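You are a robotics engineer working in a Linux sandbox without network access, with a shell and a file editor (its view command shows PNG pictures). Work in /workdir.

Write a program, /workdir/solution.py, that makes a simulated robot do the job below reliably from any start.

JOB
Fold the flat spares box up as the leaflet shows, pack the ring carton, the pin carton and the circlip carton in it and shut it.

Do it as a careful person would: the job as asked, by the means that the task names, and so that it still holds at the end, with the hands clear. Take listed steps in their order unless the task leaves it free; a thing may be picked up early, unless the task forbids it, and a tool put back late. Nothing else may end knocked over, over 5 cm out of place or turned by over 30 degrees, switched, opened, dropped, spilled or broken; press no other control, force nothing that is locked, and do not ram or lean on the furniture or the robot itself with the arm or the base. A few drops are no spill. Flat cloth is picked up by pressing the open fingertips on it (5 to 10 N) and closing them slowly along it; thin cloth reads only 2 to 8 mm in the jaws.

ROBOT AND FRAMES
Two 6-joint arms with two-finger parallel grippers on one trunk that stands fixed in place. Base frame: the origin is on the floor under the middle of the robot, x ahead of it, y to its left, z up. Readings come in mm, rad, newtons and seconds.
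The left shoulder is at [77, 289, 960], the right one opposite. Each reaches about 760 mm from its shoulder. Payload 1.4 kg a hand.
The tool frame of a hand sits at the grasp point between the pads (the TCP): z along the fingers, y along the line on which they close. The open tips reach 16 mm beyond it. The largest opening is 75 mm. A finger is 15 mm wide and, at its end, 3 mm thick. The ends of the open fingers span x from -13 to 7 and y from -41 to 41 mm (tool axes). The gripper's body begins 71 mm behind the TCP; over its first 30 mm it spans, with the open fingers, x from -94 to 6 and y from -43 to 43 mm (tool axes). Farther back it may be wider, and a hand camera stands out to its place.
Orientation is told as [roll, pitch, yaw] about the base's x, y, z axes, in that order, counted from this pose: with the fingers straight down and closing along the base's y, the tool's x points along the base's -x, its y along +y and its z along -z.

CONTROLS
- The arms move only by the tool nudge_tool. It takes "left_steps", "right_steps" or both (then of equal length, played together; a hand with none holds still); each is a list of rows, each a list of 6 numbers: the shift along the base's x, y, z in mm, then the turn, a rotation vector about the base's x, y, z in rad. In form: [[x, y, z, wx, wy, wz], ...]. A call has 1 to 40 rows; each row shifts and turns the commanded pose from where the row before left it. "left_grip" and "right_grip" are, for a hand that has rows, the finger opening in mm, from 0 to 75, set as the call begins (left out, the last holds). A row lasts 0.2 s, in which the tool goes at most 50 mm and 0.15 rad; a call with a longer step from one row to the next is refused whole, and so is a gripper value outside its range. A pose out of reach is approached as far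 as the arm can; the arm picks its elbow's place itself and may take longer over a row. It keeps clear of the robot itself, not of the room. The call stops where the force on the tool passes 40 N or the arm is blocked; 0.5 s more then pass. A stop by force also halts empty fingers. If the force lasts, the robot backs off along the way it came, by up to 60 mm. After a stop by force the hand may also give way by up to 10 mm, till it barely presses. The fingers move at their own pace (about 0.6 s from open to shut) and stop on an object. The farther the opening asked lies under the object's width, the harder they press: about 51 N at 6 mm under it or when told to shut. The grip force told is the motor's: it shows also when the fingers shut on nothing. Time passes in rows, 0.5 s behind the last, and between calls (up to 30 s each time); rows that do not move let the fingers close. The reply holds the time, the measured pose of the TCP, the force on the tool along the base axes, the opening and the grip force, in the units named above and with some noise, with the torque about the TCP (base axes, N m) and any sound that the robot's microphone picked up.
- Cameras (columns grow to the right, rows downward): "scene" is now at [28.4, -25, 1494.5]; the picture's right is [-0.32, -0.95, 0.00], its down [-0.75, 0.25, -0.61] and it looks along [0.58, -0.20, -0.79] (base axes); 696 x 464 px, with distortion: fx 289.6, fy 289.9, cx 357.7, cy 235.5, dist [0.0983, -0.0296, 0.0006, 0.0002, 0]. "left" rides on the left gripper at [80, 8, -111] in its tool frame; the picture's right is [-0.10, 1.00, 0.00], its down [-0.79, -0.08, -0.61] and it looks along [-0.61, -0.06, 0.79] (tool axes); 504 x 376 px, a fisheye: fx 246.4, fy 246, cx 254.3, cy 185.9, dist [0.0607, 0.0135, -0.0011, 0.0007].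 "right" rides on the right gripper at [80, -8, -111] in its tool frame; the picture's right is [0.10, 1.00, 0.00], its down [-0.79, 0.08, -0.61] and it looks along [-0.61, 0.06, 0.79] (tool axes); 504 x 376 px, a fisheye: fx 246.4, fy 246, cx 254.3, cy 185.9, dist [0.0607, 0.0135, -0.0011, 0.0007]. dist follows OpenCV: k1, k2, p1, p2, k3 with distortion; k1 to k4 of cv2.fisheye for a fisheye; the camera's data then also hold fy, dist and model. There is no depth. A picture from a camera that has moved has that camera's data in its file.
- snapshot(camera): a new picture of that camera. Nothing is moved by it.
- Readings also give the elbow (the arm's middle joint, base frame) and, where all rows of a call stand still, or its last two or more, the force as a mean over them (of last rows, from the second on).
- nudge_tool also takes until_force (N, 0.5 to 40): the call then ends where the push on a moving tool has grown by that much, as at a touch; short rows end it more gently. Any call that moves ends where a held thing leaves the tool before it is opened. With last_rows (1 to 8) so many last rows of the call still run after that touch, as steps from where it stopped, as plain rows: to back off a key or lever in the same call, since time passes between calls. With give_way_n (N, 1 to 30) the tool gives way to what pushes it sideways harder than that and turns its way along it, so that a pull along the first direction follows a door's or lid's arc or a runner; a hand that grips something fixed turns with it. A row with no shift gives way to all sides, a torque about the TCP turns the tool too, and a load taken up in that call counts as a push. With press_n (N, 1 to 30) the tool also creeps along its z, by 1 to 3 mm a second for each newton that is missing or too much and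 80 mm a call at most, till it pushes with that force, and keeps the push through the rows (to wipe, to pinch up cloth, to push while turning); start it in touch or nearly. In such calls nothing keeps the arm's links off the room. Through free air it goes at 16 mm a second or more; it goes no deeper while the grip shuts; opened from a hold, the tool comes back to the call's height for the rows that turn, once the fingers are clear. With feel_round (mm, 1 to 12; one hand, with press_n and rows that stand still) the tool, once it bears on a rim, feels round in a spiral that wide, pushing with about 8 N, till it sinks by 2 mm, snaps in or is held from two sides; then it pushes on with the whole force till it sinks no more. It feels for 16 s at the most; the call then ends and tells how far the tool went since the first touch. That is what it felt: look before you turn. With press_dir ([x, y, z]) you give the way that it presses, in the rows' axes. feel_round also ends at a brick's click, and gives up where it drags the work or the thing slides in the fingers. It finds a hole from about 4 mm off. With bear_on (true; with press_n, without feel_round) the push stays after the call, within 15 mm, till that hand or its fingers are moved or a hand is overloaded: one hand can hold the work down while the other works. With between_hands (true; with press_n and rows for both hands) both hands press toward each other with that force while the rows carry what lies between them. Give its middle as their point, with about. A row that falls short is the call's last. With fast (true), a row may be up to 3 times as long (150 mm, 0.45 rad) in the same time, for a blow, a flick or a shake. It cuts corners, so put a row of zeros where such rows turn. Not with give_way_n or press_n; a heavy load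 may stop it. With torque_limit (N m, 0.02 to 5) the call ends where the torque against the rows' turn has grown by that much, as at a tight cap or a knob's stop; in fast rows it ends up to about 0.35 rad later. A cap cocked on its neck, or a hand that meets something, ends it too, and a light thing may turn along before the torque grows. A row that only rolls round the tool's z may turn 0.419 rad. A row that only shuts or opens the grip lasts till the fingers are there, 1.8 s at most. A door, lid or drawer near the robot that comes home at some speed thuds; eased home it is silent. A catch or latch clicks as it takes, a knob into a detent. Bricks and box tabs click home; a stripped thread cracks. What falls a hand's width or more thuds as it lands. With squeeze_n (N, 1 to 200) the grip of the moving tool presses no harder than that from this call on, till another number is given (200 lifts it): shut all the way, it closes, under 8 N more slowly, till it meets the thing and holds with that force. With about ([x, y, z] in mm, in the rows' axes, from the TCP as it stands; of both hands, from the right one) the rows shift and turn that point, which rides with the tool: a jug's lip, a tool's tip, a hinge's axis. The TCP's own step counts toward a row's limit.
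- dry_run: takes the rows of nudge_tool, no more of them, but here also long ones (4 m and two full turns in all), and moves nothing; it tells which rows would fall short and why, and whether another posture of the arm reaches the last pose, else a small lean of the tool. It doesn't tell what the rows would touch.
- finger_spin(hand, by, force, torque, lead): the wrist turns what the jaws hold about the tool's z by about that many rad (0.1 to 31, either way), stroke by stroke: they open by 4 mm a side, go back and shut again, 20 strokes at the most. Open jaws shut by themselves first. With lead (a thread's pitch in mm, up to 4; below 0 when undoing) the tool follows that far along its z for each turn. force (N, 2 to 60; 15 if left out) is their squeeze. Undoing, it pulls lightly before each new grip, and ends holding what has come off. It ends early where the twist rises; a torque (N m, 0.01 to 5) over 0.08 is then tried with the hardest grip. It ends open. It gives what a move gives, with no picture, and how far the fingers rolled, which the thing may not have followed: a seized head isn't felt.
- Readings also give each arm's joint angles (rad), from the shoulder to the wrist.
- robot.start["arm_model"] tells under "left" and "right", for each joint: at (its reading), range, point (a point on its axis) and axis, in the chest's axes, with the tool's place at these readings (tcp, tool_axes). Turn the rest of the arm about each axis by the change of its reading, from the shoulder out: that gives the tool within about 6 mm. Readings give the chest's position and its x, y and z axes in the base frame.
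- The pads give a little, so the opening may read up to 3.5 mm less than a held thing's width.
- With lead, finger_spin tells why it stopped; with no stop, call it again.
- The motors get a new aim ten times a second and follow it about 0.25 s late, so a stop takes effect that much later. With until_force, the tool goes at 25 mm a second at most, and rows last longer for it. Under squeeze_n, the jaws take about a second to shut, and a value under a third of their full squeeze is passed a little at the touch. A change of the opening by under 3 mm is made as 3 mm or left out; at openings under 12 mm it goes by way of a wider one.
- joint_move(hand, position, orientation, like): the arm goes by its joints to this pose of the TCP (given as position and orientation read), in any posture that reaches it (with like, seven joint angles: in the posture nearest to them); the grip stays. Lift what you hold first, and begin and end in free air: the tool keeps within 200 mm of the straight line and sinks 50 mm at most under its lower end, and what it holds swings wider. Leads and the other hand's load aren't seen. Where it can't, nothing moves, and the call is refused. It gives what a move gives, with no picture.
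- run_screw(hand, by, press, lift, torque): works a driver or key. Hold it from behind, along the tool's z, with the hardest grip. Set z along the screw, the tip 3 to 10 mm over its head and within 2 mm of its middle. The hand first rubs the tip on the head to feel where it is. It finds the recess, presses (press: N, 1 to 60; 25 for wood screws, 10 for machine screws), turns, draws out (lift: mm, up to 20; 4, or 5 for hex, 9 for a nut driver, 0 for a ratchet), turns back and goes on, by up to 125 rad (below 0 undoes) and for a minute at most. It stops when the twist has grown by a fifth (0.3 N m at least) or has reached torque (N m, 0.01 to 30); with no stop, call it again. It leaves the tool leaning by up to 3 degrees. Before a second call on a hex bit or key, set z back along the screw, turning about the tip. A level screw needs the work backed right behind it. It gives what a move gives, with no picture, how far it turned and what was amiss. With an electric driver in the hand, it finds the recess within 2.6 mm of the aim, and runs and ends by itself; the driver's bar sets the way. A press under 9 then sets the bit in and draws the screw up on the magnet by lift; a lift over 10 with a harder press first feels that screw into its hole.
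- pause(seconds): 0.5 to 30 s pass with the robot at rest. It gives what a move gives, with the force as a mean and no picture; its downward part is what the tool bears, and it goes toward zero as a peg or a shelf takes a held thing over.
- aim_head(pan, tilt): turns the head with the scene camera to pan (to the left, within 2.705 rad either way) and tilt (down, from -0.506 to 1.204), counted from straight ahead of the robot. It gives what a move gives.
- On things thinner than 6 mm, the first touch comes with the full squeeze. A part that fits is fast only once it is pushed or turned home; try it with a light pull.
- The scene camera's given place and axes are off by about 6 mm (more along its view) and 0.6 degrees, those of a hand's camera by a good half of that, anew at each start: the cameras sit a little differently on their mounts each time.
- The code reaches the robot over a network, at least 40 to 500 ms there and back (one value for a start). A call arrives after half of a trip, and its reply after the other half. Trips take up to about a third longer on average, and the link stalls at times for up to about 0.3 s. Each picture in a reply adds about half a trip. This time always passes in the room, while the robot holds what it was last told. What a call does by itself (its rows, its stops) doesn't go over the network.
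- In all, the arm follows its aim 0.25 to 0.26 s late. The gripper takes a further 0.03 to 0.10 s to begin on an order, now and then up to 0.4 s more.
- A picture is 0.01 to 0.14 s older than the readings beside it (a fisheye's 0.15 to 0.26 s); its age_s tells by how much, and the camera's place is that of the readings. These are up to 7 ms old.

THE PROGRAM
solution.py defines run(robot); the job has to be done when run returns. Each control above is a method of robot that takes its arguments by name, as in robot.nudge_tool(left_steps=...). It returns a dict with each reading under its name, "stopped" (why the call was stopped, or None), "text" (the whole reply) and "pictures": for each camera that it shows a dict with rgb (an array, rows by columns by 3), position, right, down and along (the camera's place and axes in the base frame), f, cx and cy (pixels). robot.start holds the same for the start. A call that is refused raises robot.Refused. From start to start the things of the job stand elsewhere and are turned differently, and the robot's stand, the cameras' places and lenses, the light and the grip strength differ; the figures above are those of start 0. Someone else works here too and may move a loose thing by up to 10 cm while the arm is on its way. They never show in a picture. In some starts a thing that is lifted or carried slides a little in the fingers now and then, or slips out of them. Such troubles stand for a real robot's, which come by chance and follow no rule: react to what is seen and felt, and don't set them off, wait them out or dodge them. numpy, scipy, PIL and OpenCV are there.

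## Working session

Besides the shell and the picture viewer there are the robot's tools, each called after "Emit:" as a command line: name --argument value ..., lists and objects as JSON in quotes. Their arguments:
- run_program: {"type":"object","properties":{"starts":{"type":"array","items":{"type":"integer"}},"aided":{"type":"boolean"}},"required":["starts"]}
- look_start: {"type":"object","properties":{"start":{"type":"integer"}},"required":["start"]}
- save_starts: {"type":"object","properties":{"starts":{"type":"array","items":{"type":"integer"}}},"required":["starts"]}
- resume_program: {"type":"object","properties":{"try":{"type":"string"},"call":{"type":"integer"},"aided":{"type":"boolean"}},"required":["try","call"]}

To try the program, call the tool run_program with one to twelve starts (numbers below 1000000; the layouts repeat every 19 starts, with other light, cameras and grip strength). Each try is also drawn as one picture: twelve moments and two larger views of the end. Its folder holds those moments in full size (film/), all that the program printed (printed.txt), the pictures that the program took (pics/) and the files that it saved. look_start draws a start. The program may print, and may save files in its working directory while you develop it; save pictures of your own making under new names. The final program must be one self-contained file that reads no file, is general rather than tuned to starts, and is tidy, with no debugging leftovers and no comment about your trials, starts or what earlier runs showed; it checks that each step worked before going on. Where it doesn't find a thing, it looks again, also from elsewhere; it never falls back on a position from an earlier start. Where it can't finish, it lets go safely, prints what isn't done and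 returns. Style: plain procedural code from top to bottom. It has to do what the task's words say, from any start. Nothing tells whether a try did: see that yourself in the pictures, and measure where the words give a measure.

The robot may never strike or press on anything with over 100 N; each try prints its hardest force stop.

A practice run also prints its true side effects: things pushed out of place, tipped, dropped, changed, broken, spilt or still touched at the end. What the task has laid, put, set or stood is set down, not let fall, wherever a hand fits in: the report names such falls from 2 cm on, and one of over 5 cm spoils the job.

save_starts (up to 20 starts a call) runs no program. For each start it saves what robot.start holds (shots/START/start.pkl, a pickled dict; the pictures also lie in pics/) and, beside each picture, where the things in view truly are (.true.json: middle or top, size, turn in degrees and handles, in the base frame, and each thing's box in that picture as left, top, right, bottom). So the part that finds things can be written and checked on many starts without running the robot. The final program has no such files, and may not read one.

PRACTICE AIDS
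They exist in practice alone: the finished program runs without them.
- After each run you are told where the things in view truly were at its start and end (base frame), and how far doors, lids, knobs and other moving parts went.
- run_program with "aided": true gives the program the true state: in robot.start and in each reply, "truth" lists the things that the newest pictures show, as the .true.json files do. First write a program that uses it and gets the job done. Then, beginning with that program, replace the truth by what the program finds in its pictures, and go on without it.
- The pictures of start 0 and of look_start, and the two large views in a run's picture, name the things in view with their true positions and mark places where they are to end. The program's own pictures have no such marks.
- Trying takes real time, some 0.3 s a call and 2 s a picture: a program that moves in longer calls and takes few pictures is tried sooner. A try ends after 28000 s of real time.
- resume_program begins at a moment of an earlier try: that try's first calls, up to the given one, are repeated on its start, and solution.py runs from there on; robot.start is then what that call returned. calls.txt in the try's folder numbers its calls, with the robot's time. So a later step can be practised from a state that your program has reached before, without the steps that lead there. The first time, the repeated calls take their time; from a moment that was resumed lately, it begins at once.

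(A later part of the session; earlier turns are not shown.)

```bash
cd /workdir && cat src/g_survey.py src/h_hold.py
```

```text
# ---------------------------------------------------------------- looking round

def take_view(job, name):
    return new_view(job, name, take_picture(job, name))


def look(job, name):
    """Takes a picture and corrects the filter by the box's edges in it."""
    view = take_view(job, name)
    fit_box(job, view)
    return view


def glance(job, hand):
    """Checks the box with a hand's camera, and with the other cameras too if anything is in doubt."""
    loosen(job, 1.0, 0.5 * DEG)
    views, trial = [take_view(job, hand)], twin(job)
    fit_box(trial, views[0])
    if crease_spreads(job).max() > 6 * DEG or fit_share(views) < 0.75:
        views, trial = views + [take_view(job, name) for name in (OTHER[hand], "scene")], twin(job)
        read_creases(trial, views)
    if fit_share(views) < 0.65:
        raise Failed("the box does not look as it should")
    job.x, job.cov = trial.x, trial.cov


def aim_head(job, pan):
    take_reply(job, job.robot.aim_head(pan=float(pan), tilt=1.0))


def locate_box(job, near, reach):
    """Searches the head camera's pictures for the box. Returns the view that shows it."""
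    for pan in (0.0, -0.5, 0.5):
        aim_head(job, heading_of(near) + pan)
        view, trial = take_view(job, "scene"), twin(job)
        score, x, y, yaw = find_box(job, view, near, reach, np.arange(0, 360, 4) * DEG)
        trial.x[STAND] = x, y, wrap(yaw)
        loosen(trial, shift=12)
        read_creases(trial, [view])
        if score > 0.3 and fit_share([view]) > 0.65:
            job.x, job.cov = trial.x, trial.cov
            return view
    raise Failed("the box was not found")


def look_again(job):
    """With the hands parked, finds where the box is and how it is folded."""
    loosen(job, 4, 5 * DEG)
    aim_head(job, heading_of(job.x))
    views, trial = [take_view(job, name) for name in ("scene", *HANDS)], twin(job)
    read_creases(trial, views)
    doubt(trial, 1 + np.flatnonzero(crease_spreads(job) > 9 * DEG), 12 * DEG)
    read_creases(trial, views)
    if fit_share(views[:1]) > 0.85:
        job.x, job.cov = trial.x, trial.cov
    else:
        locate_box(job, job.x[:2], 300)
        read_creases(job, views)


def view_pose(job, hand, target, distance, twist=0.0, sideways=0.0):
    """A clear pose from which the hand's camera sees target just beyond the fingertips, or None."""
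    toward = bearing(hand, target)
    eye, axes = camera_mount(job, hand)
    for lean in np.arange(0, 1.0, 0.1):
        rot = hand_rotation(toward + twist, np.hypot(lean, sideways), toward + np.arctan2(sideways, lean))
        position = target - rot @ (eye + distance * unit(axes @ [0, -0.2, 1]))
        position[2] = max(position[2], job.x[2] + 75)
        q, room = motor_joints(job, hand, position, rot)
        if room > 0.12 and hand_gaps(job, hand, q[None], WIDE, present_panels(job))[1][0] > 25:
            return position, rot
    return None


def calibrate(job, hand):
    """Looks at the flat blank from several postures, which shows the arm's and the camera's errors."""
    fingers = 0
    for twist, sideways, distance in ((0, 0, 300), (0.9, 0.3, 260), (-0.9, -0.3, 260), (0, 0, 235)):
        pose = view_pose(job, hand, in_box(job, [0, 30, 0]), distance, twist, sideways)
        if pose is None:
            continue
        travel(job, hand, pose, WIDE)
        wait(job, 0.5)
        picture = take_picture(job, hand)
        if fingers < 2:
            fingers += fit_fingers(job, hand, picture)
        view, trial = new_view(job, hand, picture), twin(job)
        fit_box(trial, view)
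        if fit_share([view]) > 0.7:
            job.x, job.cov = trial.x, trial.cov
        else:
            park(job, hand)
            look_again(job)
    park(job, hand)


def note_cartons(job, view, names):
    """Notes where a view shows these cartons. Returns those that it does not show."""
    return [name for name in names if not find_carton(job, view, name, np.array([420.0, 0, 0]), 480)]


def search_cartons(job, names):
    """Looks for cartons with the head, then with the hands' cameras. Returns those that were not found."""
    for pan in (-0.4, 0.3):
        if names:
            aim_head(job, pan)
            names = note_cartons(job, look(job, "scene"), names)
    aim_head(job, heading_of(job.x))
    for hand, x, y in (("right", 270, -120), ("right", 480, -120), ("left", 270, 150), ("left", 480, 150)):
        pose = view_pose(job, hand, np.array([x, y, job.x[2]]), 330) if names else None
        if pose is not None:
            travel(job, hand, pose, WIDE)
            names = note_cartons(job, look(job, hand), names)
            park(job, hand)
    return names


def survey(job):
    """Finds the blank, the leaflet, the table and the cartons, and the errors of the arms and cameras."""
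    paths = {hand: line(tool_pose(job, hand), park_pose(hand), rows=12) for hand in HANDS}
    follow(job, paths, {hand: WIDE for hand in HANDS}, free=True)
    view = locate_box(job, np.array([400.0, 80.0]), 400)
    for pan in (0.7, -0.3):
        if find_leaflet(job, view):
            break
        aim_head(job, pan)
        view = look(job, "scene")
    for hand in HANDS:
        calibrate(job, hand)
    aim_head(job, heading_of(job.x))
    view = look(job, "scene")
    find_leaflet(job, view)
    find_table(job, view)
    search_cartons(job, note_cartons(job, view, CARTON_SIZE))
    note_footing(job)


# ---------------------------------------------------------------- holding the box down

HOLD_FORCE = 16.0
HOLD_SPOTS = {"floor": grid_points([-64, -32, 0, 32, 64], [-40, -20, 0, 20, 40], [HALF_CARD]),
              "front": grid_points([-50, -25, 0, 25, 50], [-68], [24]),
              "rim": grid_points([-50, -25, 0, 25, 50], [-69], [49.6])}
NO_PLAN = SimpleNamespace(total=14.0)


def claw_points(opening, sides=(1, -1)):
    """Points along the edges of the fingers' ends."""
    z = np.r_[np.arange(16, 6, -0.5), np.arange(6, -26, -1.5)]
    back, front, thick = (np.interp(-z, -FINGER[:, 0], FINGER[:, k]) for k in (1, 2, 3))
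    edges = [np.stack([x, y, z], 1) for x in (back, front) for y in (0 * thick, thick)]
    edges += [np.array([[x, y, 16] for x in np.linspace(-5, 6, 12) for y in (0, 1.25, 2.5)])]
    return np.vstack([(np.vstack(edges) + [0, opening / 2, 0]) * [1, side, 1] for side in sides])


def lowest_point(rot, opening=0.0):
    """The tool's point that is lowest at each of these rotations."""
    points = claw_points(opening)
    points = points[points[:, 2] == 16]
    return points[turned(rot, points)[..., 2].argmin(-1)]


def hold_choices(job, hand, support, stages):
    """Ways in which the hand could press on the floor, or pinch the front wall, while the box goes through stages."""
    spots = HOLD_SPOTS[support]
    point = in_box(job, spots)
    if support == "floor":
        toward = bearing(hand, point.mean(0))
        twist, lean, sideways = grid_points([-1.5, -1, -0.5, 0, 0.5, 1, 1.5], [0, 0.2, 0.4, 0.55, 0.7, 0.85],
                                            [-0.5, -0.25, 0, 0.25, 0.5]).T
        rots = hand_rotation(toward + twist, np.hypot(lean, sideways), toward + np.arctan2(sideways, lean))
        square = tool_choices(box_heading(job, EY), [-24, -12, 0, 12, 24], np.arange(-36, 37, 12), [90, 270])
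        rots, twist = np.concatenate([rots, square]), np.r_[twist, np.ones(len(square))]
        opening, force, touched, awkward = 0, HOLD_FORCE, (), 0.03 * twist ** 2
    elif support == "rim":
        rots = tool_choices(box_heading(job, EY), [14, 22, 30, 38], np.arange(-36, 37, 12), [90, 270])
        opening, force, touched, awkward = 0, HOLD_FORCE, FRONT_PANELS, 0
    else:
        rots = tool_choices(box_heading(job, EY), [0], np.arange(-40, 41, 10), [90, 270])
        opening, force, touched, awkward = PINCH_OPENING, HOLD_FORCE / 2, FRONT_PANELS, 0
    positions = point[:, None] - np.einsum("nij,nj->ni", rots, lowest_point(rots))
    spot, pick = np.divmod(np.arange(len(spots) * len(rots)), len(rots))
    rated = path_costs(job, hand, positions.reshape(-1, 1, 3), rots[pick][:, None], opening, [], -force * EZ)
    spot, pick = spot[rated.keep], pick[rated.keep]
    choices = SimpleNamespace(spots=spots[spot], rots=rots[pick], balls=rated.balls[:, 0], aimed=rated.aimed[:, 0],
                              costs=rated.costs + 0.4 + (1 + rots[:, 2, 2] + awkward)[pick])
    arm = job.arms[hand]
    if arm.holds is not None and np.linalg.norm(spots - arm.holds, axis=1).min() < 1:
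        present = dict(spots=arm.holds, rots=np.zeros((3, 3)), balls=present_balls(job, hand), costs=job.variety,
                       aimed=aimed_balls(hand, arm.aim, np.zeros(3), 0)[0])
        for key, value in present.items():
            setattr(choices, key, np.concatenate([getattr(choices, key), [value]]))
    gaps = card_gaps(stages[0], choices.balls, touched, FINGER_SIDE != 0)
    for poses in stages[1:]:
        still = ["~" + p.name for p, a, b in zip(PANELS, poses, stages[0]) if np.allclose(a[1], b[1])]
        gaps = np.minimum(gaps, card_gaps(poses, choices.balls, [*touched, *still], FINGER_SIDE != 0))
    choices.costs += crowding((gaps / np.where(FINGER_SIDE != 0, 1.0, 1.5)).min(-1, initial=99), 4, 14)
    return choices


def hold_strain(job, spots, points, forces):
    """How near the floor, held at each of the spots, comes to tipping or turning under forces at points."""
    box = box_pose(job.x)
    points, forces = local(box, points), forces @ box[1]
    down = HOLD_FORCE - forces[:, 2]
    centres = (HOLD_FORCE * spots[:, None] - forces[:, 2:] * points + forces * points[:, 2:]) / down[:, None]
    twists = np.cross(points - spots[:, None], forces)[..., 2] / down
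    return (crowding(-outside(PANELS[0], centres).max(1), 5, 45)
            + 0.5 * (np.abs(twists).max(1) / 20) ** 2)


def best_few(rated, count):
    """Indices into rated of its cheapest candidates whose hands lie well apart."""
    costs, picks = rated.costs.copy(), []
    body = rated.balls[:, rated.balls.shape[1] // 2, [CAMERA_BALL, CAMERA_BALL - 1]].reshape(len(costs), 6)
    while len(picks) < count and len(costs) and costs.min() < 10:
        picks.append(costs.argmin())
        costs[np.linalg.norm(body - body[picks[-1]], axis=1) < 75] = np.inf
    return picks


def retry_cost(job, hand, at, rot):
    """What it costs to go about a move as in the attempts that failed."""
    return sum(0.4 * np.array_equal(failed.at, at) + 0.4 * (np.linalg.norm(turn_between(failed.rot, rot)) < 0.3)
               for failed in job.tried if failed.hand == hand)


def pair_up(job, options, support, stages):
    """Picks the best of the working hand's options that leaves the other hand a way to hold the support down."""
    choices, best = {}, NO_PLAN
    for option in options:
        option.cost += retry_cost(job, option.hand, option.at, option.rot)
    for option in sorted(options, key=lambda o: o.cost):
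        if option.cost >= best.total:
            break
        helper = OTHER[option.hand]
        if helper not in choices:
            choices[helper] = hold_choices(job, helper, support, stages)
        holds = choices[helper]
        if len(holds.costs) == 0:
            continue
        costs = holds.costs + (support == "floor") * hold_strain(job, holds.spots, option.points, option.forces)
        for few in np.array_split(np.argsort(costs)[:720], 12):
            few = few[option.cost + costs[few] < best.total]
            if len(few) == 0:
                break
            totals = option.cost + costs[few] + crowding(arms_gap(holds.balls[few], option.balls), 20, 50)
            few, totals = few[totals < best.total], totals[totals < best.total]
            totals += crowding(arms_gap(holds.aimed[few], option.aimed), 14, 30)
            if len(few) and totals.min() < best.total:
                pick, best = few[totals.argmin()], option
                best.total, best.support, best.spot, best.hold_rot = totals.min(), support, holds.spots[pick], holds.rots[pick]
    return best


def press_down(job, hand, spot, rot):
    """Holds the box down with the shut fingers of one hand."""
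    tip = lowest_point(rot)
    if job.arms[hand].holds is not None:
        stand_off(job, hand)
    travel(job, hand, at_tip(in_box(job, spot) + 22 * EZ, rot, tip), 0)
    if spot[2] > HALF_CARD:
        glance(job, hand)
        settle(job, hand, at_tip(in_box(job, spot) + 16 * EZ, rot, tip), tip)
    path = line(tool_pose(job, hand), at_tip(in_box(job, spot), rot, tip), tip=tip, rows=4)
    path = joined(path, *[(path[0][-1:], path[1][-1:])] * 7)
    job.arms[hand].holds = spot
    rising = [0, 0, 0, 0.03, 0.08, 0.15, 0.3, 0.5, 0.7, 0.87, 1]
    if follow(job, {hand: path}, pushes={hand: np.outer(rising, -HOLD_FORCE * EZ)}):
        raise Failed(f"the {hand} hand could not hold the box down")


def pinch_wall(job, hand, spot, rot):
    """Takes a standing wall between the jaws."""
    tip = lowest_point(rot) * [1, 0, 1]
    if job.arms[hand].holds is not None:
        stand_off(job, hand)
    pose = at_tip(in_box(job, spot), rot, tip)
    travel(job, hand, (pose[0] - rot[:, 2] * 45 / -rot[2, 2], rot), PINCH_OPENING)
    glance(job, hand)
    slide(job, hand, at_tip(in_box(job, spot), rot, tip), 12)
    job.arms[hand].holds = spot
    thinnest, thickest = (5, 14) if job.locked else (0.7, 6)
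    if not thinnest < shut_jaws(job, hand, 32) < thickest:
        raise Failed(f"the {hand} hand missed a wall of the box")


def make_room(job, hand, pose):
    """Parks the other hand if it is in the way of this pose."""
    balls = arm_balls(hand, motor_joints(job, hand, *pose)[0], *pose, 0)
    if arms_gap(balls, present_balls(job, OTHER[hand])) < 45:
        park(job, OTHER[hand])


def take_hold(job, plan):
    """Puts the helping hand where the plan wants it, if it is not there yet."""
    helper = OTHER[plan.hand]
    if job.arms[plan.hand].holds is not None:
        stand_off(job, plan.hand)
    if not plan.hold_rot.any():
        return
    make_room(job, helper, at_tip(in_box(job, plan.spot), plan.hold_rot))
    if plan.support == "front":
        pinch_wall(job, helper, plan.spot, plan.hold_rot)
        through(job, helper, [tool_pose(job, helper)[0] - EZ] * 4, plan.hold_rot, np.zeros(3),
                np.outer([0.1, 0.2, 0.35, 0.5], -HOLD_FORCE * EZ))
    else:
        press_down(job, helper, plan.spot, plan.hold_rot)
    job.arms[helper].hold_aim = job.arms[helper].aim.copy()
```

```bash
cd /workdir && cat src/i_fold.py src/i_pry.py; cat dev/stuck.py dev/offline.py
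```

```text
# ---------------------------------------------------------------- bending creases

CREASE_MOMENT = 0.92  # N mm for each mm of crease, while it yields
KEPT_SHARE = 0.58     # of the angle at which a crease is held for some seconds


def crease_moment(name):
    panel = PANELS[INDEX[name]]
    on_crease = panel.corners[np.abs((panel.corners - panel.point[:2]) @ panel.way[:2]) < 0.1]
    return CREASE_MOMENT * np.linalg.norm(on_crease[0] - on_crease[-1])


def lever(name, spot):
    """Distance on the flat blank from a crease to a spot."""
    panel = PANELS[INDEX[name]]
    return (spot - panel.point[:2]) @ panel.way[:2]


def crease_angle(poses, k):
    panel = PANELS[k]
    way = poses[panel.parent][1].T @ poses[k][1] @ panel.way
    return np.arctan2(way[2], way @ panel.way)


def push_along(job, plan, track, stride, most, stray):
    """Pushes a panel along a track, a stride (mm) at a time, and harder (by most N at most) while the finger trails.

    The track has points of the plan's tip, the forces there and the panel's normals. It ends where the finger
    is more than stray off the track. Returns the index reached and the last force.
    """
    fine = np.linspace(0, len(track.points) - 1, 400)
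    points = between(track.points, fine)
    length = np.r_[0, np.cumsum(np.linalg.norm(np.diff(points, axis=0), axis=1))]
    at, extra, steer, stalls = 0, 0.0, np.zeros(3), 0
    for _ in range(int(length[-1] / stride) + 8):
        goal = min(np.searchsorted(length, length[at] + stride), len(fine) - 1)
        rows = np.linspace(fine[at], fine[goal], 5)[1:]
        forces = between(track.forces, rows) + extra * between(track.normals, rows) + steer
        rots = turn(between(getattr(track, "turns", 0 * track.points), rows)) @ plan.rot
        through(job, plan.hand, between(track.points, rows), rots, plan.tip, forces, forces)
        here = tip_place(job, plan.hand, plan.tip)
        before, at = at, np.linalg.norm(points - here, axis=1).argmin()
        stalled = length[at] < length[before] + 1
        stalls = stalls + (stalled and (extra >= most or length[at] > length[-1] - 5))
        if np.linalg.norm(here - points[at]) > stray or length[at] > length[-1] - 1.5 or stalls > 1:
            break
        extra = np.clip(extra + 0.13 * (length[goal] - length[at] - 1) + 0.6 * stalled, -1, most)
        steer = np.clip(steer + track.steering * (points[at] - here), -2, 2)
    return fine[at], forces[-1]


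def pad_foot(rots, inward):
    """For open fingers, the outer of which stands on the table: the tool's point at the foot of its pad."""
    sides = -np.sign(rots[:, :, 1] @ inward)
    points = np.einsum("nij,nkj->nki", rots, claw_points(WIDE, [1]) * np.stack([1 + 0 * sides, sides, 1 + 0 * sides], 1)[:, None])
    heights = points[..., 2] - points[..., 2].min(1, keepdims=True)
    rows = np.arange(len(rots))
    pick = np.where(heights <= 2.5, points @ inward, -np.inf).argmax(1)
    return np.einsum("nji,nj->ni", rots, points[rows, pick] - heights[rows, pick, None] * EZ)


def lift_arc(job, lift, spot, shares):
    """The track of an edge's lower corner at shares of a lift, with the stages and the ways out."""
    rises = lift.rise * np.asarray(shares, float)
    angles = fold(job, lift.crease) + rises
    giving = np.minimum(rises / (12 * DEG), 1) + 0.25 * np.maximum(rises / (12 * DEG) - 1, 0) ** 0.7
    stages = [folded(job, {lift.crease: angle, **{name: fold(job, name) + most * give for name, most in lift.giving.items()}})
              for angle, give in zip(angles, giving)]
    points = np.array([place(poses[INDEX[lift.panel]], [*spot, -HALF_CARD]) for poses in stages])
    crease, pose = PANELS[INDEX[lift.crease]], stages[0][INDEX[lift.crease]]
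    axis = pose[1] @ crease.axis
    normals = unit(np.cross(axis, points - place(pose, crease.point)))
    ways = np.cross(normals, axis)
    need = crease_moment(lift.crease) / lever(lift.crease, spot)
    bending = need * np.interp(rises, [0, 0.2, 0.6], [0, 1, 1.15])
    thrust = max(3.2 + 1.7 * need, 6.5) + 0.5 * min(job.variety, 2) + 0 * angles
    if points[0, 2] > table_height(job) + 3.5:
        thrust = np.interp(angles, [0.5, 1.1], [2.2 + 0.9 * need, 1.0 + 0.3 * need])
    return SimpleNamespace(stages=stages, points=points, ways=ways, normals=normals, steering=0.0, angles=angles,
                           depth=np.clip(points[0, 2] - table_height(job), 0, 11),
                           forces=bending[:, None] * normals - thrust[:, None] * ways)


def plan_lift(job, lift):
    options = []
    for spot in lift.spots:
        arc = lift_arc(job, lift, spot, [0, 0, 0.35, 0.7, 1])
        stages, points, ways, forces = arc.stages, arc.points - arc.depth * EZ, arc.ways, arc.forces
        points[0], forces[0] = points[0] + 10 * ways[0] + 20 * EZ, 0
        # The hand is turned a little, so that the lowest corner of the pad meets the edge first.
        askew, lean = grid_points([0, 6, 13], np.arange(-45, 46, 9), [0])[:, :2].T
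        choices = np.concatenate([tool_choices(heading_of(-ways[0]) + a * DEG * np.sign(b), [6, 9, 14], [b], [90, 270], False)
                                  for a, b in zip(askew, lean)])
        awkward = np.repeat(0.06 * np.abs(askew - 6), 6) + 2 * (1 + choices[:, 2, 2]) + 8 * np.abs(choices[:, 2, 1]) - 0.8
        tips = pad_foot(choices, -ways[0])
        rots = np.repeat(choices[:, None], len(points), 1)
        positions = points - np.einsum("nkij,nj->nki", rots, tips)
        for hand in HANDS:
            rated = path_costs(job, hand, positions, rots, WIDE, stages, forces, [lift.panel])
            rated.costs += awkward[rated.keep]
            options += [SimpleNamespace(hand=hand, cost=rated.costs[i], balls=rated.balls[i], aimed=rated.aimed[i],
                                        rot=choices[rated.keep[i]], tip=tips[rated.keep[i]], at=spot,
                                        points=points[1:], forces=forces[1:]) for i in best_few(rated, 5)]
    return pair_up(job, options, lift.support, stages[1:])


def touch_down(job, hand, point, rot, tip):
    """Lowers a fingertip at a point of the table till it sinks no more. Returns whether it met anything."""
    through(job, hand, [point + up * EZ for up in (13, 8, 4, 1, -2)], rot, tip, rest=1)
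    for depth in (6, 10, 14):
        before = tip_place(job, hand, tip)[2]
        through(job, hand, [point - (depth - 2) * EZ, point - depth * EZ], rot, tip)
        if before - tip_place(job, hand, tip)[2] < 1.0 and tip_place(job, hand, tip)[2] > point[2] - depth + 4:
            return True
    return False


def meet_edge(job, plan, arc):
    """Sets the outer fingertip down beside an edge and slides it home. Returns where it is, from the edge."""
    hand, rot, tip = plan.hand, plan.rot, plan.tip
    foot, out = arc.points[0] - arc.depth * EZ, unit(arc.ways[0] * [1, 1, 0])
    if arc.depth > 10:
        through(job, hand, [foot + 8 * out + up * EZ for up in (14, 6, 2, 0)], rot, tip)
        on_table = False
    else:
        on_table = touch_down(job, hand, foot + 6 * out, rot, tip)
    here = tip_place(job, hand, tip)
    goal = np.r_[foot[:2], here[2] if on_table else max(here[2], foot[2] - 9)]
    share = np.minimum(np.arange(1, 9) / 5, 1)[:, None]
    forces = -2.5 * share * out
    if on_table:
        forces = between(np.array([-4 * EZ, -7 * out - 4.5 * EZ, arc.forces[0] - 1.5 * EZ]), [0, .3, .6, .8, 1, 1, 1.5, 2])
    through(job, hand, here + share * (goal - here), rot, tip, forces, forces)
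    miss = tip_place(job, hand, tip) - arc.points[0]
    return miss - max(miss @ out - 2, 0) * out


def lift_edge(job, lift, plan):
    """Pushes the pad of an open finger against a low edge and carries it up by friction."""
    hand, rot, tip = plan.hand, plan.rot, plan.tip
    take_hold(job, plan)
    arc = lift_arc(job, lift, plan.at, [0])
    travel(job, hand, at_tip(arc.points[0] + 8 * unit(arc.ways[0] * [1, 1, 0]) + 20 * EZ, rot, tip), WIDE)
    glance(job, hand)
    arc = lift_arc(job, lift, plan.at, np.linspace(0, 1, 13))
    angles = arc.angles
    arc.points = arc.points + meet_edge(job, plan, arc)
    reached, force = push_along(job, plan, arc, lift.stride * (1 if arc.depth < 3.5 else 1.5), 2.5,
                                6 + 0.7 * arc.depth)
    wait(job, 2)
    back = between(arc.points, reached * np.array([1, 0.9, 0.75, 0.6]))
    out = unit(arc.ways[0] * [1, 1, 0])
    leaving = [*back[:2], back[2] + 2 * out, back[3] + 9 * out, back[3] + 12 * out + 12 * EZ, back[3] + 12 * out + 28 * EZ]
    fading = np.outer([0.55, 0.25, 0, 0, 0, 0], force)
    through(job, hand, leaving, rot, tip, fading, fading, free=True)
    expect(job, lift.crease, max(angles[0], 0.6 * np.interp(reached, np.arange(13), angles) - 0.06), 14 * DEG)
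    doubt(job, set(PANELS[INDEX[lift.panel]].line) - {INDEX[lift.crease]}, 2 * DEG)
    glance(job, hand)


def touch_positions(rots, points, edge_point, outward, push, depth):
    """Tool positions at which the finger (its points) reaches depth past a panel's edge and just touches it,
    and how far from its end it touches."""
    along = np.cross(outward, push)
    axis = rots[..., 2] - (rots[..., 2] @ along)[:, None] * along
    inward = np.where((axis @ push < 0)[:, None], unit(axis), -outward)
    sideways = np.cross(along, -inward)
    cloud = turned(rots, points)
    deep, lead = np.einsum("cnj,cj->cn", cloud, inward), np.einsum("cnj,cj->cn", cloud, sideways)
    deepest = deep.max(1)
    counted = deep > deepest[:, None] - depth
    lead = np.where(counted, lead, -np.inf)
    near = np.exp((lead - lead.max(1, keepdims=True)) / 0.7)
    middle = (near * (cloud @ along)).sum(1) / near.sum(1)
    short = deepest - (near * deep).sum(1) / near.sum(1)
    return (edge_point + inward * (depth - deepest)[:, None] - sideways * (lead.max(1) + HALF_CARD)[:, None]
            - along * middle[:, None]), short


def stroke_stages(job, stroke, count):
    """The panels' poses at even steps of a stroke, and the size of its push at each."""
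    angles = np.array([list(key.values()) for key in stroke.keys])
    length = np.r_[0, np.cumsum(np.abs(np.diff(angles, axis=0)).max(1) + 1e-6)]
    steps = np.linspace(0, length[-1], count)
    stages = [folded(job, {name: np.interp(s, length, angles[:, k]) for k, name in enumerate(stroke.keys[0])})
              for s in steps]
    return stages, np.interp(steps, length, stroke.pushes)


def stroke_path(job, stroke, spot, rots, points, stages, sizes):
    """Tool positions and forces (candidate, stage) of a push on a panel."""
    positions, forces, shorts = [], [], []
    for poses, size in zip(stages, sizes):
        origin, axes = poses[INDEX[stroke.panel]]
        outward, push = axes @ stroke.outward, axes[:, 2]
        position, short = touch_positions(rots, points, place((origin, axes), [*spot, 0]), outward, push, stroke.depth)
        low = position[:, 2] + turned(rots, points[points[:, 2] == 16])[..., 2].min(1) - table_height(job)
        positions.append(position + np.maximum(4 - low, 0)[:, None] * EZ)
        slant = -(rots[..., 2] @ push) / np.maximum(-(rots[..., 2] @ outward) - 0.15, 0.01)
        forces.append(size * (push - np.clip(slant + 0.3, 0, stroke.thrust)[:, None] * outward))
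        shorts.append(short)
    return np.stack(positions, 1), np.stack(forces, 1), np.stack(shorts, 1)


def entry_shift(stroke, stages, rots):
    """From where the finger first touches to where it waits, clear of the panel."""
    push = stages[0][INDEX[stroke.panel]][1][:, 2]
    across = push - (rots[..., 2] @ push)[..., None] * rots[..., 2]
    return -9 * unit(across * [1, 1, 0])


def plan_stroke(job, stroke):
    stages, sizes = stroke_stages(job, stroke, 5)
    normals = np.array([poses[INDEX[stroke.panel]][1][:, 2] for poses in stages])
    choices = tool_choices(heading_of(normals.sum(0)), np.arange(-42, 43, 14), np.arange(-42, 43, 14), np.arange(0, 360, 30))
    points = claw_points(0)[::3]
    options = []
    for spot in stroke.spots:
        contacts = np.array([place(poses[INDEX[stroke.panel]], [*spot, 0]) for poses in stages])
        for hand in HANDS:
            near = choices[motor_joints(job, hand, contacts[2] - choices @ TIP, choices)[1] > -0.15]
            if len(near) == 0:
                continue
            positions, forces, shorts = stroke_path(job, stroke, spot, near, points, stages, sizes)
            waiting = positions[:, :1] + entry_shift(stroke, stages, near)[:, None] + 25 * EZ
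            rated = path_costs(job, hand, np.concatenate([waiting, positions], 1),
                               np.repeat(near[:, None], len(stages) + 1, 1), 0, stages[:1] + stages,
                               np.concatenate([0 * waiting, forces], 1), [stroke.panel], FINGER_SIDE != 0)
            near, positions, forces = near[rated.keep], positions[rated.keep], forces[rated.keep]
            reach = np.linalg.norm(positions + (near @ TIP)[:, None] - contacts, axis=-1)
            rated.costs += (1.5 * (1 + near[:, 2, 2]) + 0.12 * ((reach / stroke.depth - 1) ** 2).sum(1)
                            + 2 * np.maximum(-(near[:, :, 2] @ normals[:2].T) - 0.85, 0).sum(1)
                            + stroke.by_tip * (shorts[rated.keep, :2].mean(1) / stroke.depth
                                               + 3.3 * np.maximum(-(near[:, :, 2] @ normals[0]) - 0.25, 0)))
            options += [SimpleNamespace(hand=hand, cost=rated.costs[i], balls=rated.balls[i], aimed=rated.aimed[i],
                                        rot=near[i], tip=np.zeros(3), at=spot, points=contacts, forces=forces[i])
                        for i in best_few(rated, 6)]
    return pair_up(job, options, stroke.support, stages)


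def play_stroke(job, stroke, plan):
    """Pushes a panel round with the shut fingers, holds it till the crease has set, and lets it come back."""
    hand, rot = plan.hand, plan.rot
    take_hold(job, plan)
    for last in (False, True):
        stages, sizes = stroke_stages(job, stroke, 20)
        positions, forces, _ = (a[0] for a in stroke_path(job, stroke, plan.at, rot[None], claw_points(0), stages, sizes))
        waiting = positions[0] + entry_shift(stroke, stages, rot)
        if not last:
            travel(job, hand, (waiting + 25 * EZ, rot), 0)
            glance(job, hand)
    normals = np.array([poses[INDEX[stroke.panel]][1][:, 2] for poses in stages])
    forces *= np.minimum(np.arange(1, len(stages) + 1) / 3, 1)[:, None]
    through(job, hand, [waiting + 22 * EZ, waiting + 12 * EZ, waiting + 4 * EZ, waiting, positions[0]], rot, plan.tip)
    track = SimpleNamespace(points=positions, forces=forces, normals=normals, steering=0.08)
    reached, force = push_along(job, plan, track, stroke.stride, stroke.extra, 14)
    wait(job, 4)
    back = np.linspace(reached, stroke.back * reached, 10)[1:]
    fading = (force @ between(normals, reached)) * np.linspace(0.7, -0.3, len(back)).clip(0)
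    points = between(positions, back) + np.outer(np.linspace(0, stroke.rise, len(back)), EZ)
    leaving = points[-1] - 5 * between(normals, back[-1]) * [1, 1, 0]
    fading = np.vstack([fading[:, None] * between(normals, back), np.zeros((3, 3))])
    through(job, hand, [*points, leaving, leaving + 12 * EZ, leaving + 26 * EZ], rot, plan.tip, fading, fading, free=True)
    held = np.interp(reached, np.arange(len(stages)), [crease_angle(poses, INDEX[stroke.panel]) for poses in stages])
    expect(job, stroke.panel, max(fold(job, stroke.panel), KEPT_SHARE * held), 18 * DEG)
    doubt(job, PANELS[INDEX[stroke.panel]].line[:-1], 7 * DEG)
    doubt(job, [k for k, panel in enumerate(PANELS) if panel.parent == INDEX[stroke.panel]], 10 * DEG)
    glance(job, hand)


# ---------------------------------------------------------------- prying a flat edge off the table

PRY_FORCE, PRY_GAP = 22.0, 6.5


def pry_rots(job, move, level, tilts):
    """Rotations of a hand that tilts about the crease, from the one at which both fingertips are down."""
    return turn(np.outer(tilts, box_pose(job.x)[1] @ PANELS[INDEX[move.crease]].axis)) @ level


def pry_tips(job, move, rot, opening):
    """The fingertip that stands on the blank, and the one beyond its edge."""
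    out = np.sign(rot[:, 1] @ box_pose(job.x)[1] @ PANELS[INDEX[move.crease]].way) * EY * opening / 2
    return lowest_point(rot) * [1, 0, 1] - out, lowest_point(rot) * [1, 0, 1] + out


def bearing_down(rots, point, shares):
    """Forces and moments with which shares of the prying force bear down at a point of the tool."""
    forces = np.outer(shares, -PRY_FORCE * EZ)
    return np.hstack([forces, np.cross(rots @ (point - TIP), forces)])


def plan_pry(job, move):
    best, way, stages = NO_PLAN, PANELS[INDEX[move.crease]].way, [present_panels(job)] * 4
    for lean, twist, k in grid_points(np.arange(-40, 41, 8), [90, 270], range(len(move.spots))):
        rot = tool_choices(box_heading(job, -way) + 4 * DEG * np.sign(lean), [0], [lean], [twist], False)[0]
        spot, inner = move.spots[int(k)], pry_tips(job, move, rot, WIDE)[0]
        rots = np.array([pry_rots(job, move, rot, [-0.04, -0.04, top / 2, top]) for top in move.tops])
        pivot = in_box(job, [*spot, HALF_CARD] + (PRY_GAP - WIDE) * way)
        pushes = np.array([bearing_down(some, inner, [0, 1, 1, 1]) for some in rots])
        for hand in HANDS:
            rated = path_costs(job, hand, pivot + np.outer([25, 0, 0, 0], EZ) - rots @ inner, rots, WIDE, stages, pushes,
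                               [move.panel])
            totals = (rated.costs + 2 * (move.tops[0] - move.tops[rated.keep]) + 3.4 * (lean != 0) + 3 * (1 + rot[2, 2])
                      + 0.3 * (k > 0) + retry_cost(job, hand, spot, rot))
            if totals.min(initial=99) < best.total:
                best = SimpleNamespace(hand=hand, total=totals.min(), rot=rot, at=spot,
                                       top=move.tops[rated.keep[totals.argmin()]])
    return best


def pry_edge(job, move, plan):
    """With one fingertip pressed on the blank, takes an edge with the other and tilts the hand."""
    hand, arm, width = plan.hand, job.arms[plan.hand], lever(move.crease, plan.at)
    if arm.holds is not None:
        stand_off(job, hand)
    park(job, OTHER[hand])
    inner, outer = pry_tips(job, move, plan.rot, WIDE)
    rot = pry_rots(job, move, plan.rot, [-HALF_CARD * 2 / WIDE])[0]
    foot = [*plan.at, -HALF_CARD] + PRY_GAP * PANELS[INDEX[move.crease]].way
    travel(job, hand, at_tip(in_box(job, foot) + 20 * EZ, rot, outer), WIDE)
    glance(job, hand)
    through(job, hand, in_box(job, foot) + np.outer([14, 9, 5, 2, 0, 0, 0, 0, 0, 0], EZ), rot, outer,
            bearing_down(rot, (inner + outer) / 2, [0, 0, 0, 0, 0.05, 0.15, 0.3, 0.5, 0.75, 1]), rest=1)
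    DEVSHOW(job, move, plan, 'press')
    level, pivot = tool_pose(job, hand)[1], tip_place(job, hand, inner)
    through(job, hand, [pivot] * 2, level, inner, bearing_down(level, 0.85 * inner + 0.15 * outer, [1, 1]))
    arm.gripping = True
    send(job, {hand: arm.aim[None]}, {hand: width + 2}, rest=9, squeeze_n=move.squeeze)
    DEVSHOW(job, move, plan, 'shut')
    tilts = 1.04 * plan.top * np.clip(np.arange(-1, 22) / (plan.top / 0.09 + 1), 0, 1)
    span = max(arm.opening - width, 0)
    openings = span * np.cos(tilts) + np.sqrt(width ** 2 - (span * np.sin(tilts)) ** 2)
    rots = pry_rots(job, move, level, tilts)
    points = [pivot + rot @ (inner - pry_tips(job, move, plan.rot, opening)[0]) for rot, opening in zip(rots, openings)]
    follow(job, {hand: (points - rots @ inner, rots)}, {hand: width + 1}, surge=60, squeeze_n=move.squeeze + 1,
           pushes={hand: bearing_down(rots, inner, np.full(len(rots), 1.1))})
    DEVSHOW(job, move, plan, '%.0f' % (plan.top / DEG))
    send(job, {hand: np.linspace(arm.aim, arm.q, 5)[1:]}, {hand: WIDE}, squeeze_n=200)
    stand_off(job, hand, 40)
    expect(job, move.crease, 0.5 * plan.top, 14 * DEG)
    loosen(job, 3)
    glance(job, hand)


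exec(open('/workdir/dev/offline.py').read())
job=load(sys.argv[1],sys.argv[2]); what=sys.argv[3]
move={'shut':lambda:SimpleNamespace(planner=plan_shut,liked=FLAT_STANDS+WING_STANDS,fair=3.5),'wing':lambda:wing_move(job,-1)}[what]()
print('leaflet',job.leaflet[0],heading_of(job.leaflet[1][:,0])/DEG,'stand',job.x[STAND]/[1,1,DEG],stand_costs(job,job.x[STAND][None]),'folds',job.x[FOLDS]/DEG,{k:v[0] for k,v in job.cartons.items()})
for k,stand in enumerate(stands_to_try(job,move.liked)[:int(sys.argv[4])]):
    t=time.time(); total=move.planner(imagined(job,stand),move).total
    s=''
    if total<6:
        way=plan_slide(job,stand); s='no way' if not way else ' '.join(p.hand[0] for p in way)
    print(k,stand/[1,1,DEG],'%.1f %.1f'%(stand_costs(job,stand[None])[0],total),s)
"""loads the built solution without running it; make(start) gives a job at the true layout"""
import sys,pickle,json,glob,os
os.chdir('/tmp'); src=open('/workdir/solution.py').read(); exec(compile(src,'solution.py','exec')); print=_print
def make(s):
    st=pickle.load(open(f'/workdir/shots/{s}/start.pkl','rb')); job=new_job(SimpleNamespace(start=st))
    T={}
    for f in glob.glob(f'/workdir/shots/{s}/**/*.true.json',recursive=True):
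        for t in json.load(open(f))['things']: T[t['name']]=t
    b=T['flat spares box']; job.x[[0,1,5]]=*b['centre'][:2],b['yaw']*DEG
    view=_new_view(job,'scene',st['pictures']['scene']); find_leaflet(job,view)
    job.table=(np.array([-500.,-1000]),10.,np.ones((200,200),np.float32))
    job.cartons={k[:-7]:(np.array(t['centre']),spin(2,t['yaw']*DEG)) for k,t in T.items() if 'carton' in k}
    for h in HANDS: job.arms[h].q=solve_joints(h,*park_pose(h))[0]
    return job
def load(run,label):
    d=glob.glob(f'/workdir/runs/{run}*')[0]; n,state,_=pickle.load(open(f'{d}/ckpt_{label}.pkl','rb'))
    state.setdefault('tried',[])
    return SimpleNamespace(robot=None,reply={},**state)
def views_of(run):
    d=glob.glob(f'/workdir/runs/{run}*')[0]; log,views=pickle.load(open(d+'/log.pkl','rb')); out=[]
    for c,name,pic,buf,state,truth in views:
        out.append(SimpleNamespace(call=c,name=name,pic=dict(pic,rgb=cv2.imdecode(buf,1)),job=SimpleNamespace(robot=None,reply={},**state),truth=truth))
    return log,out
```

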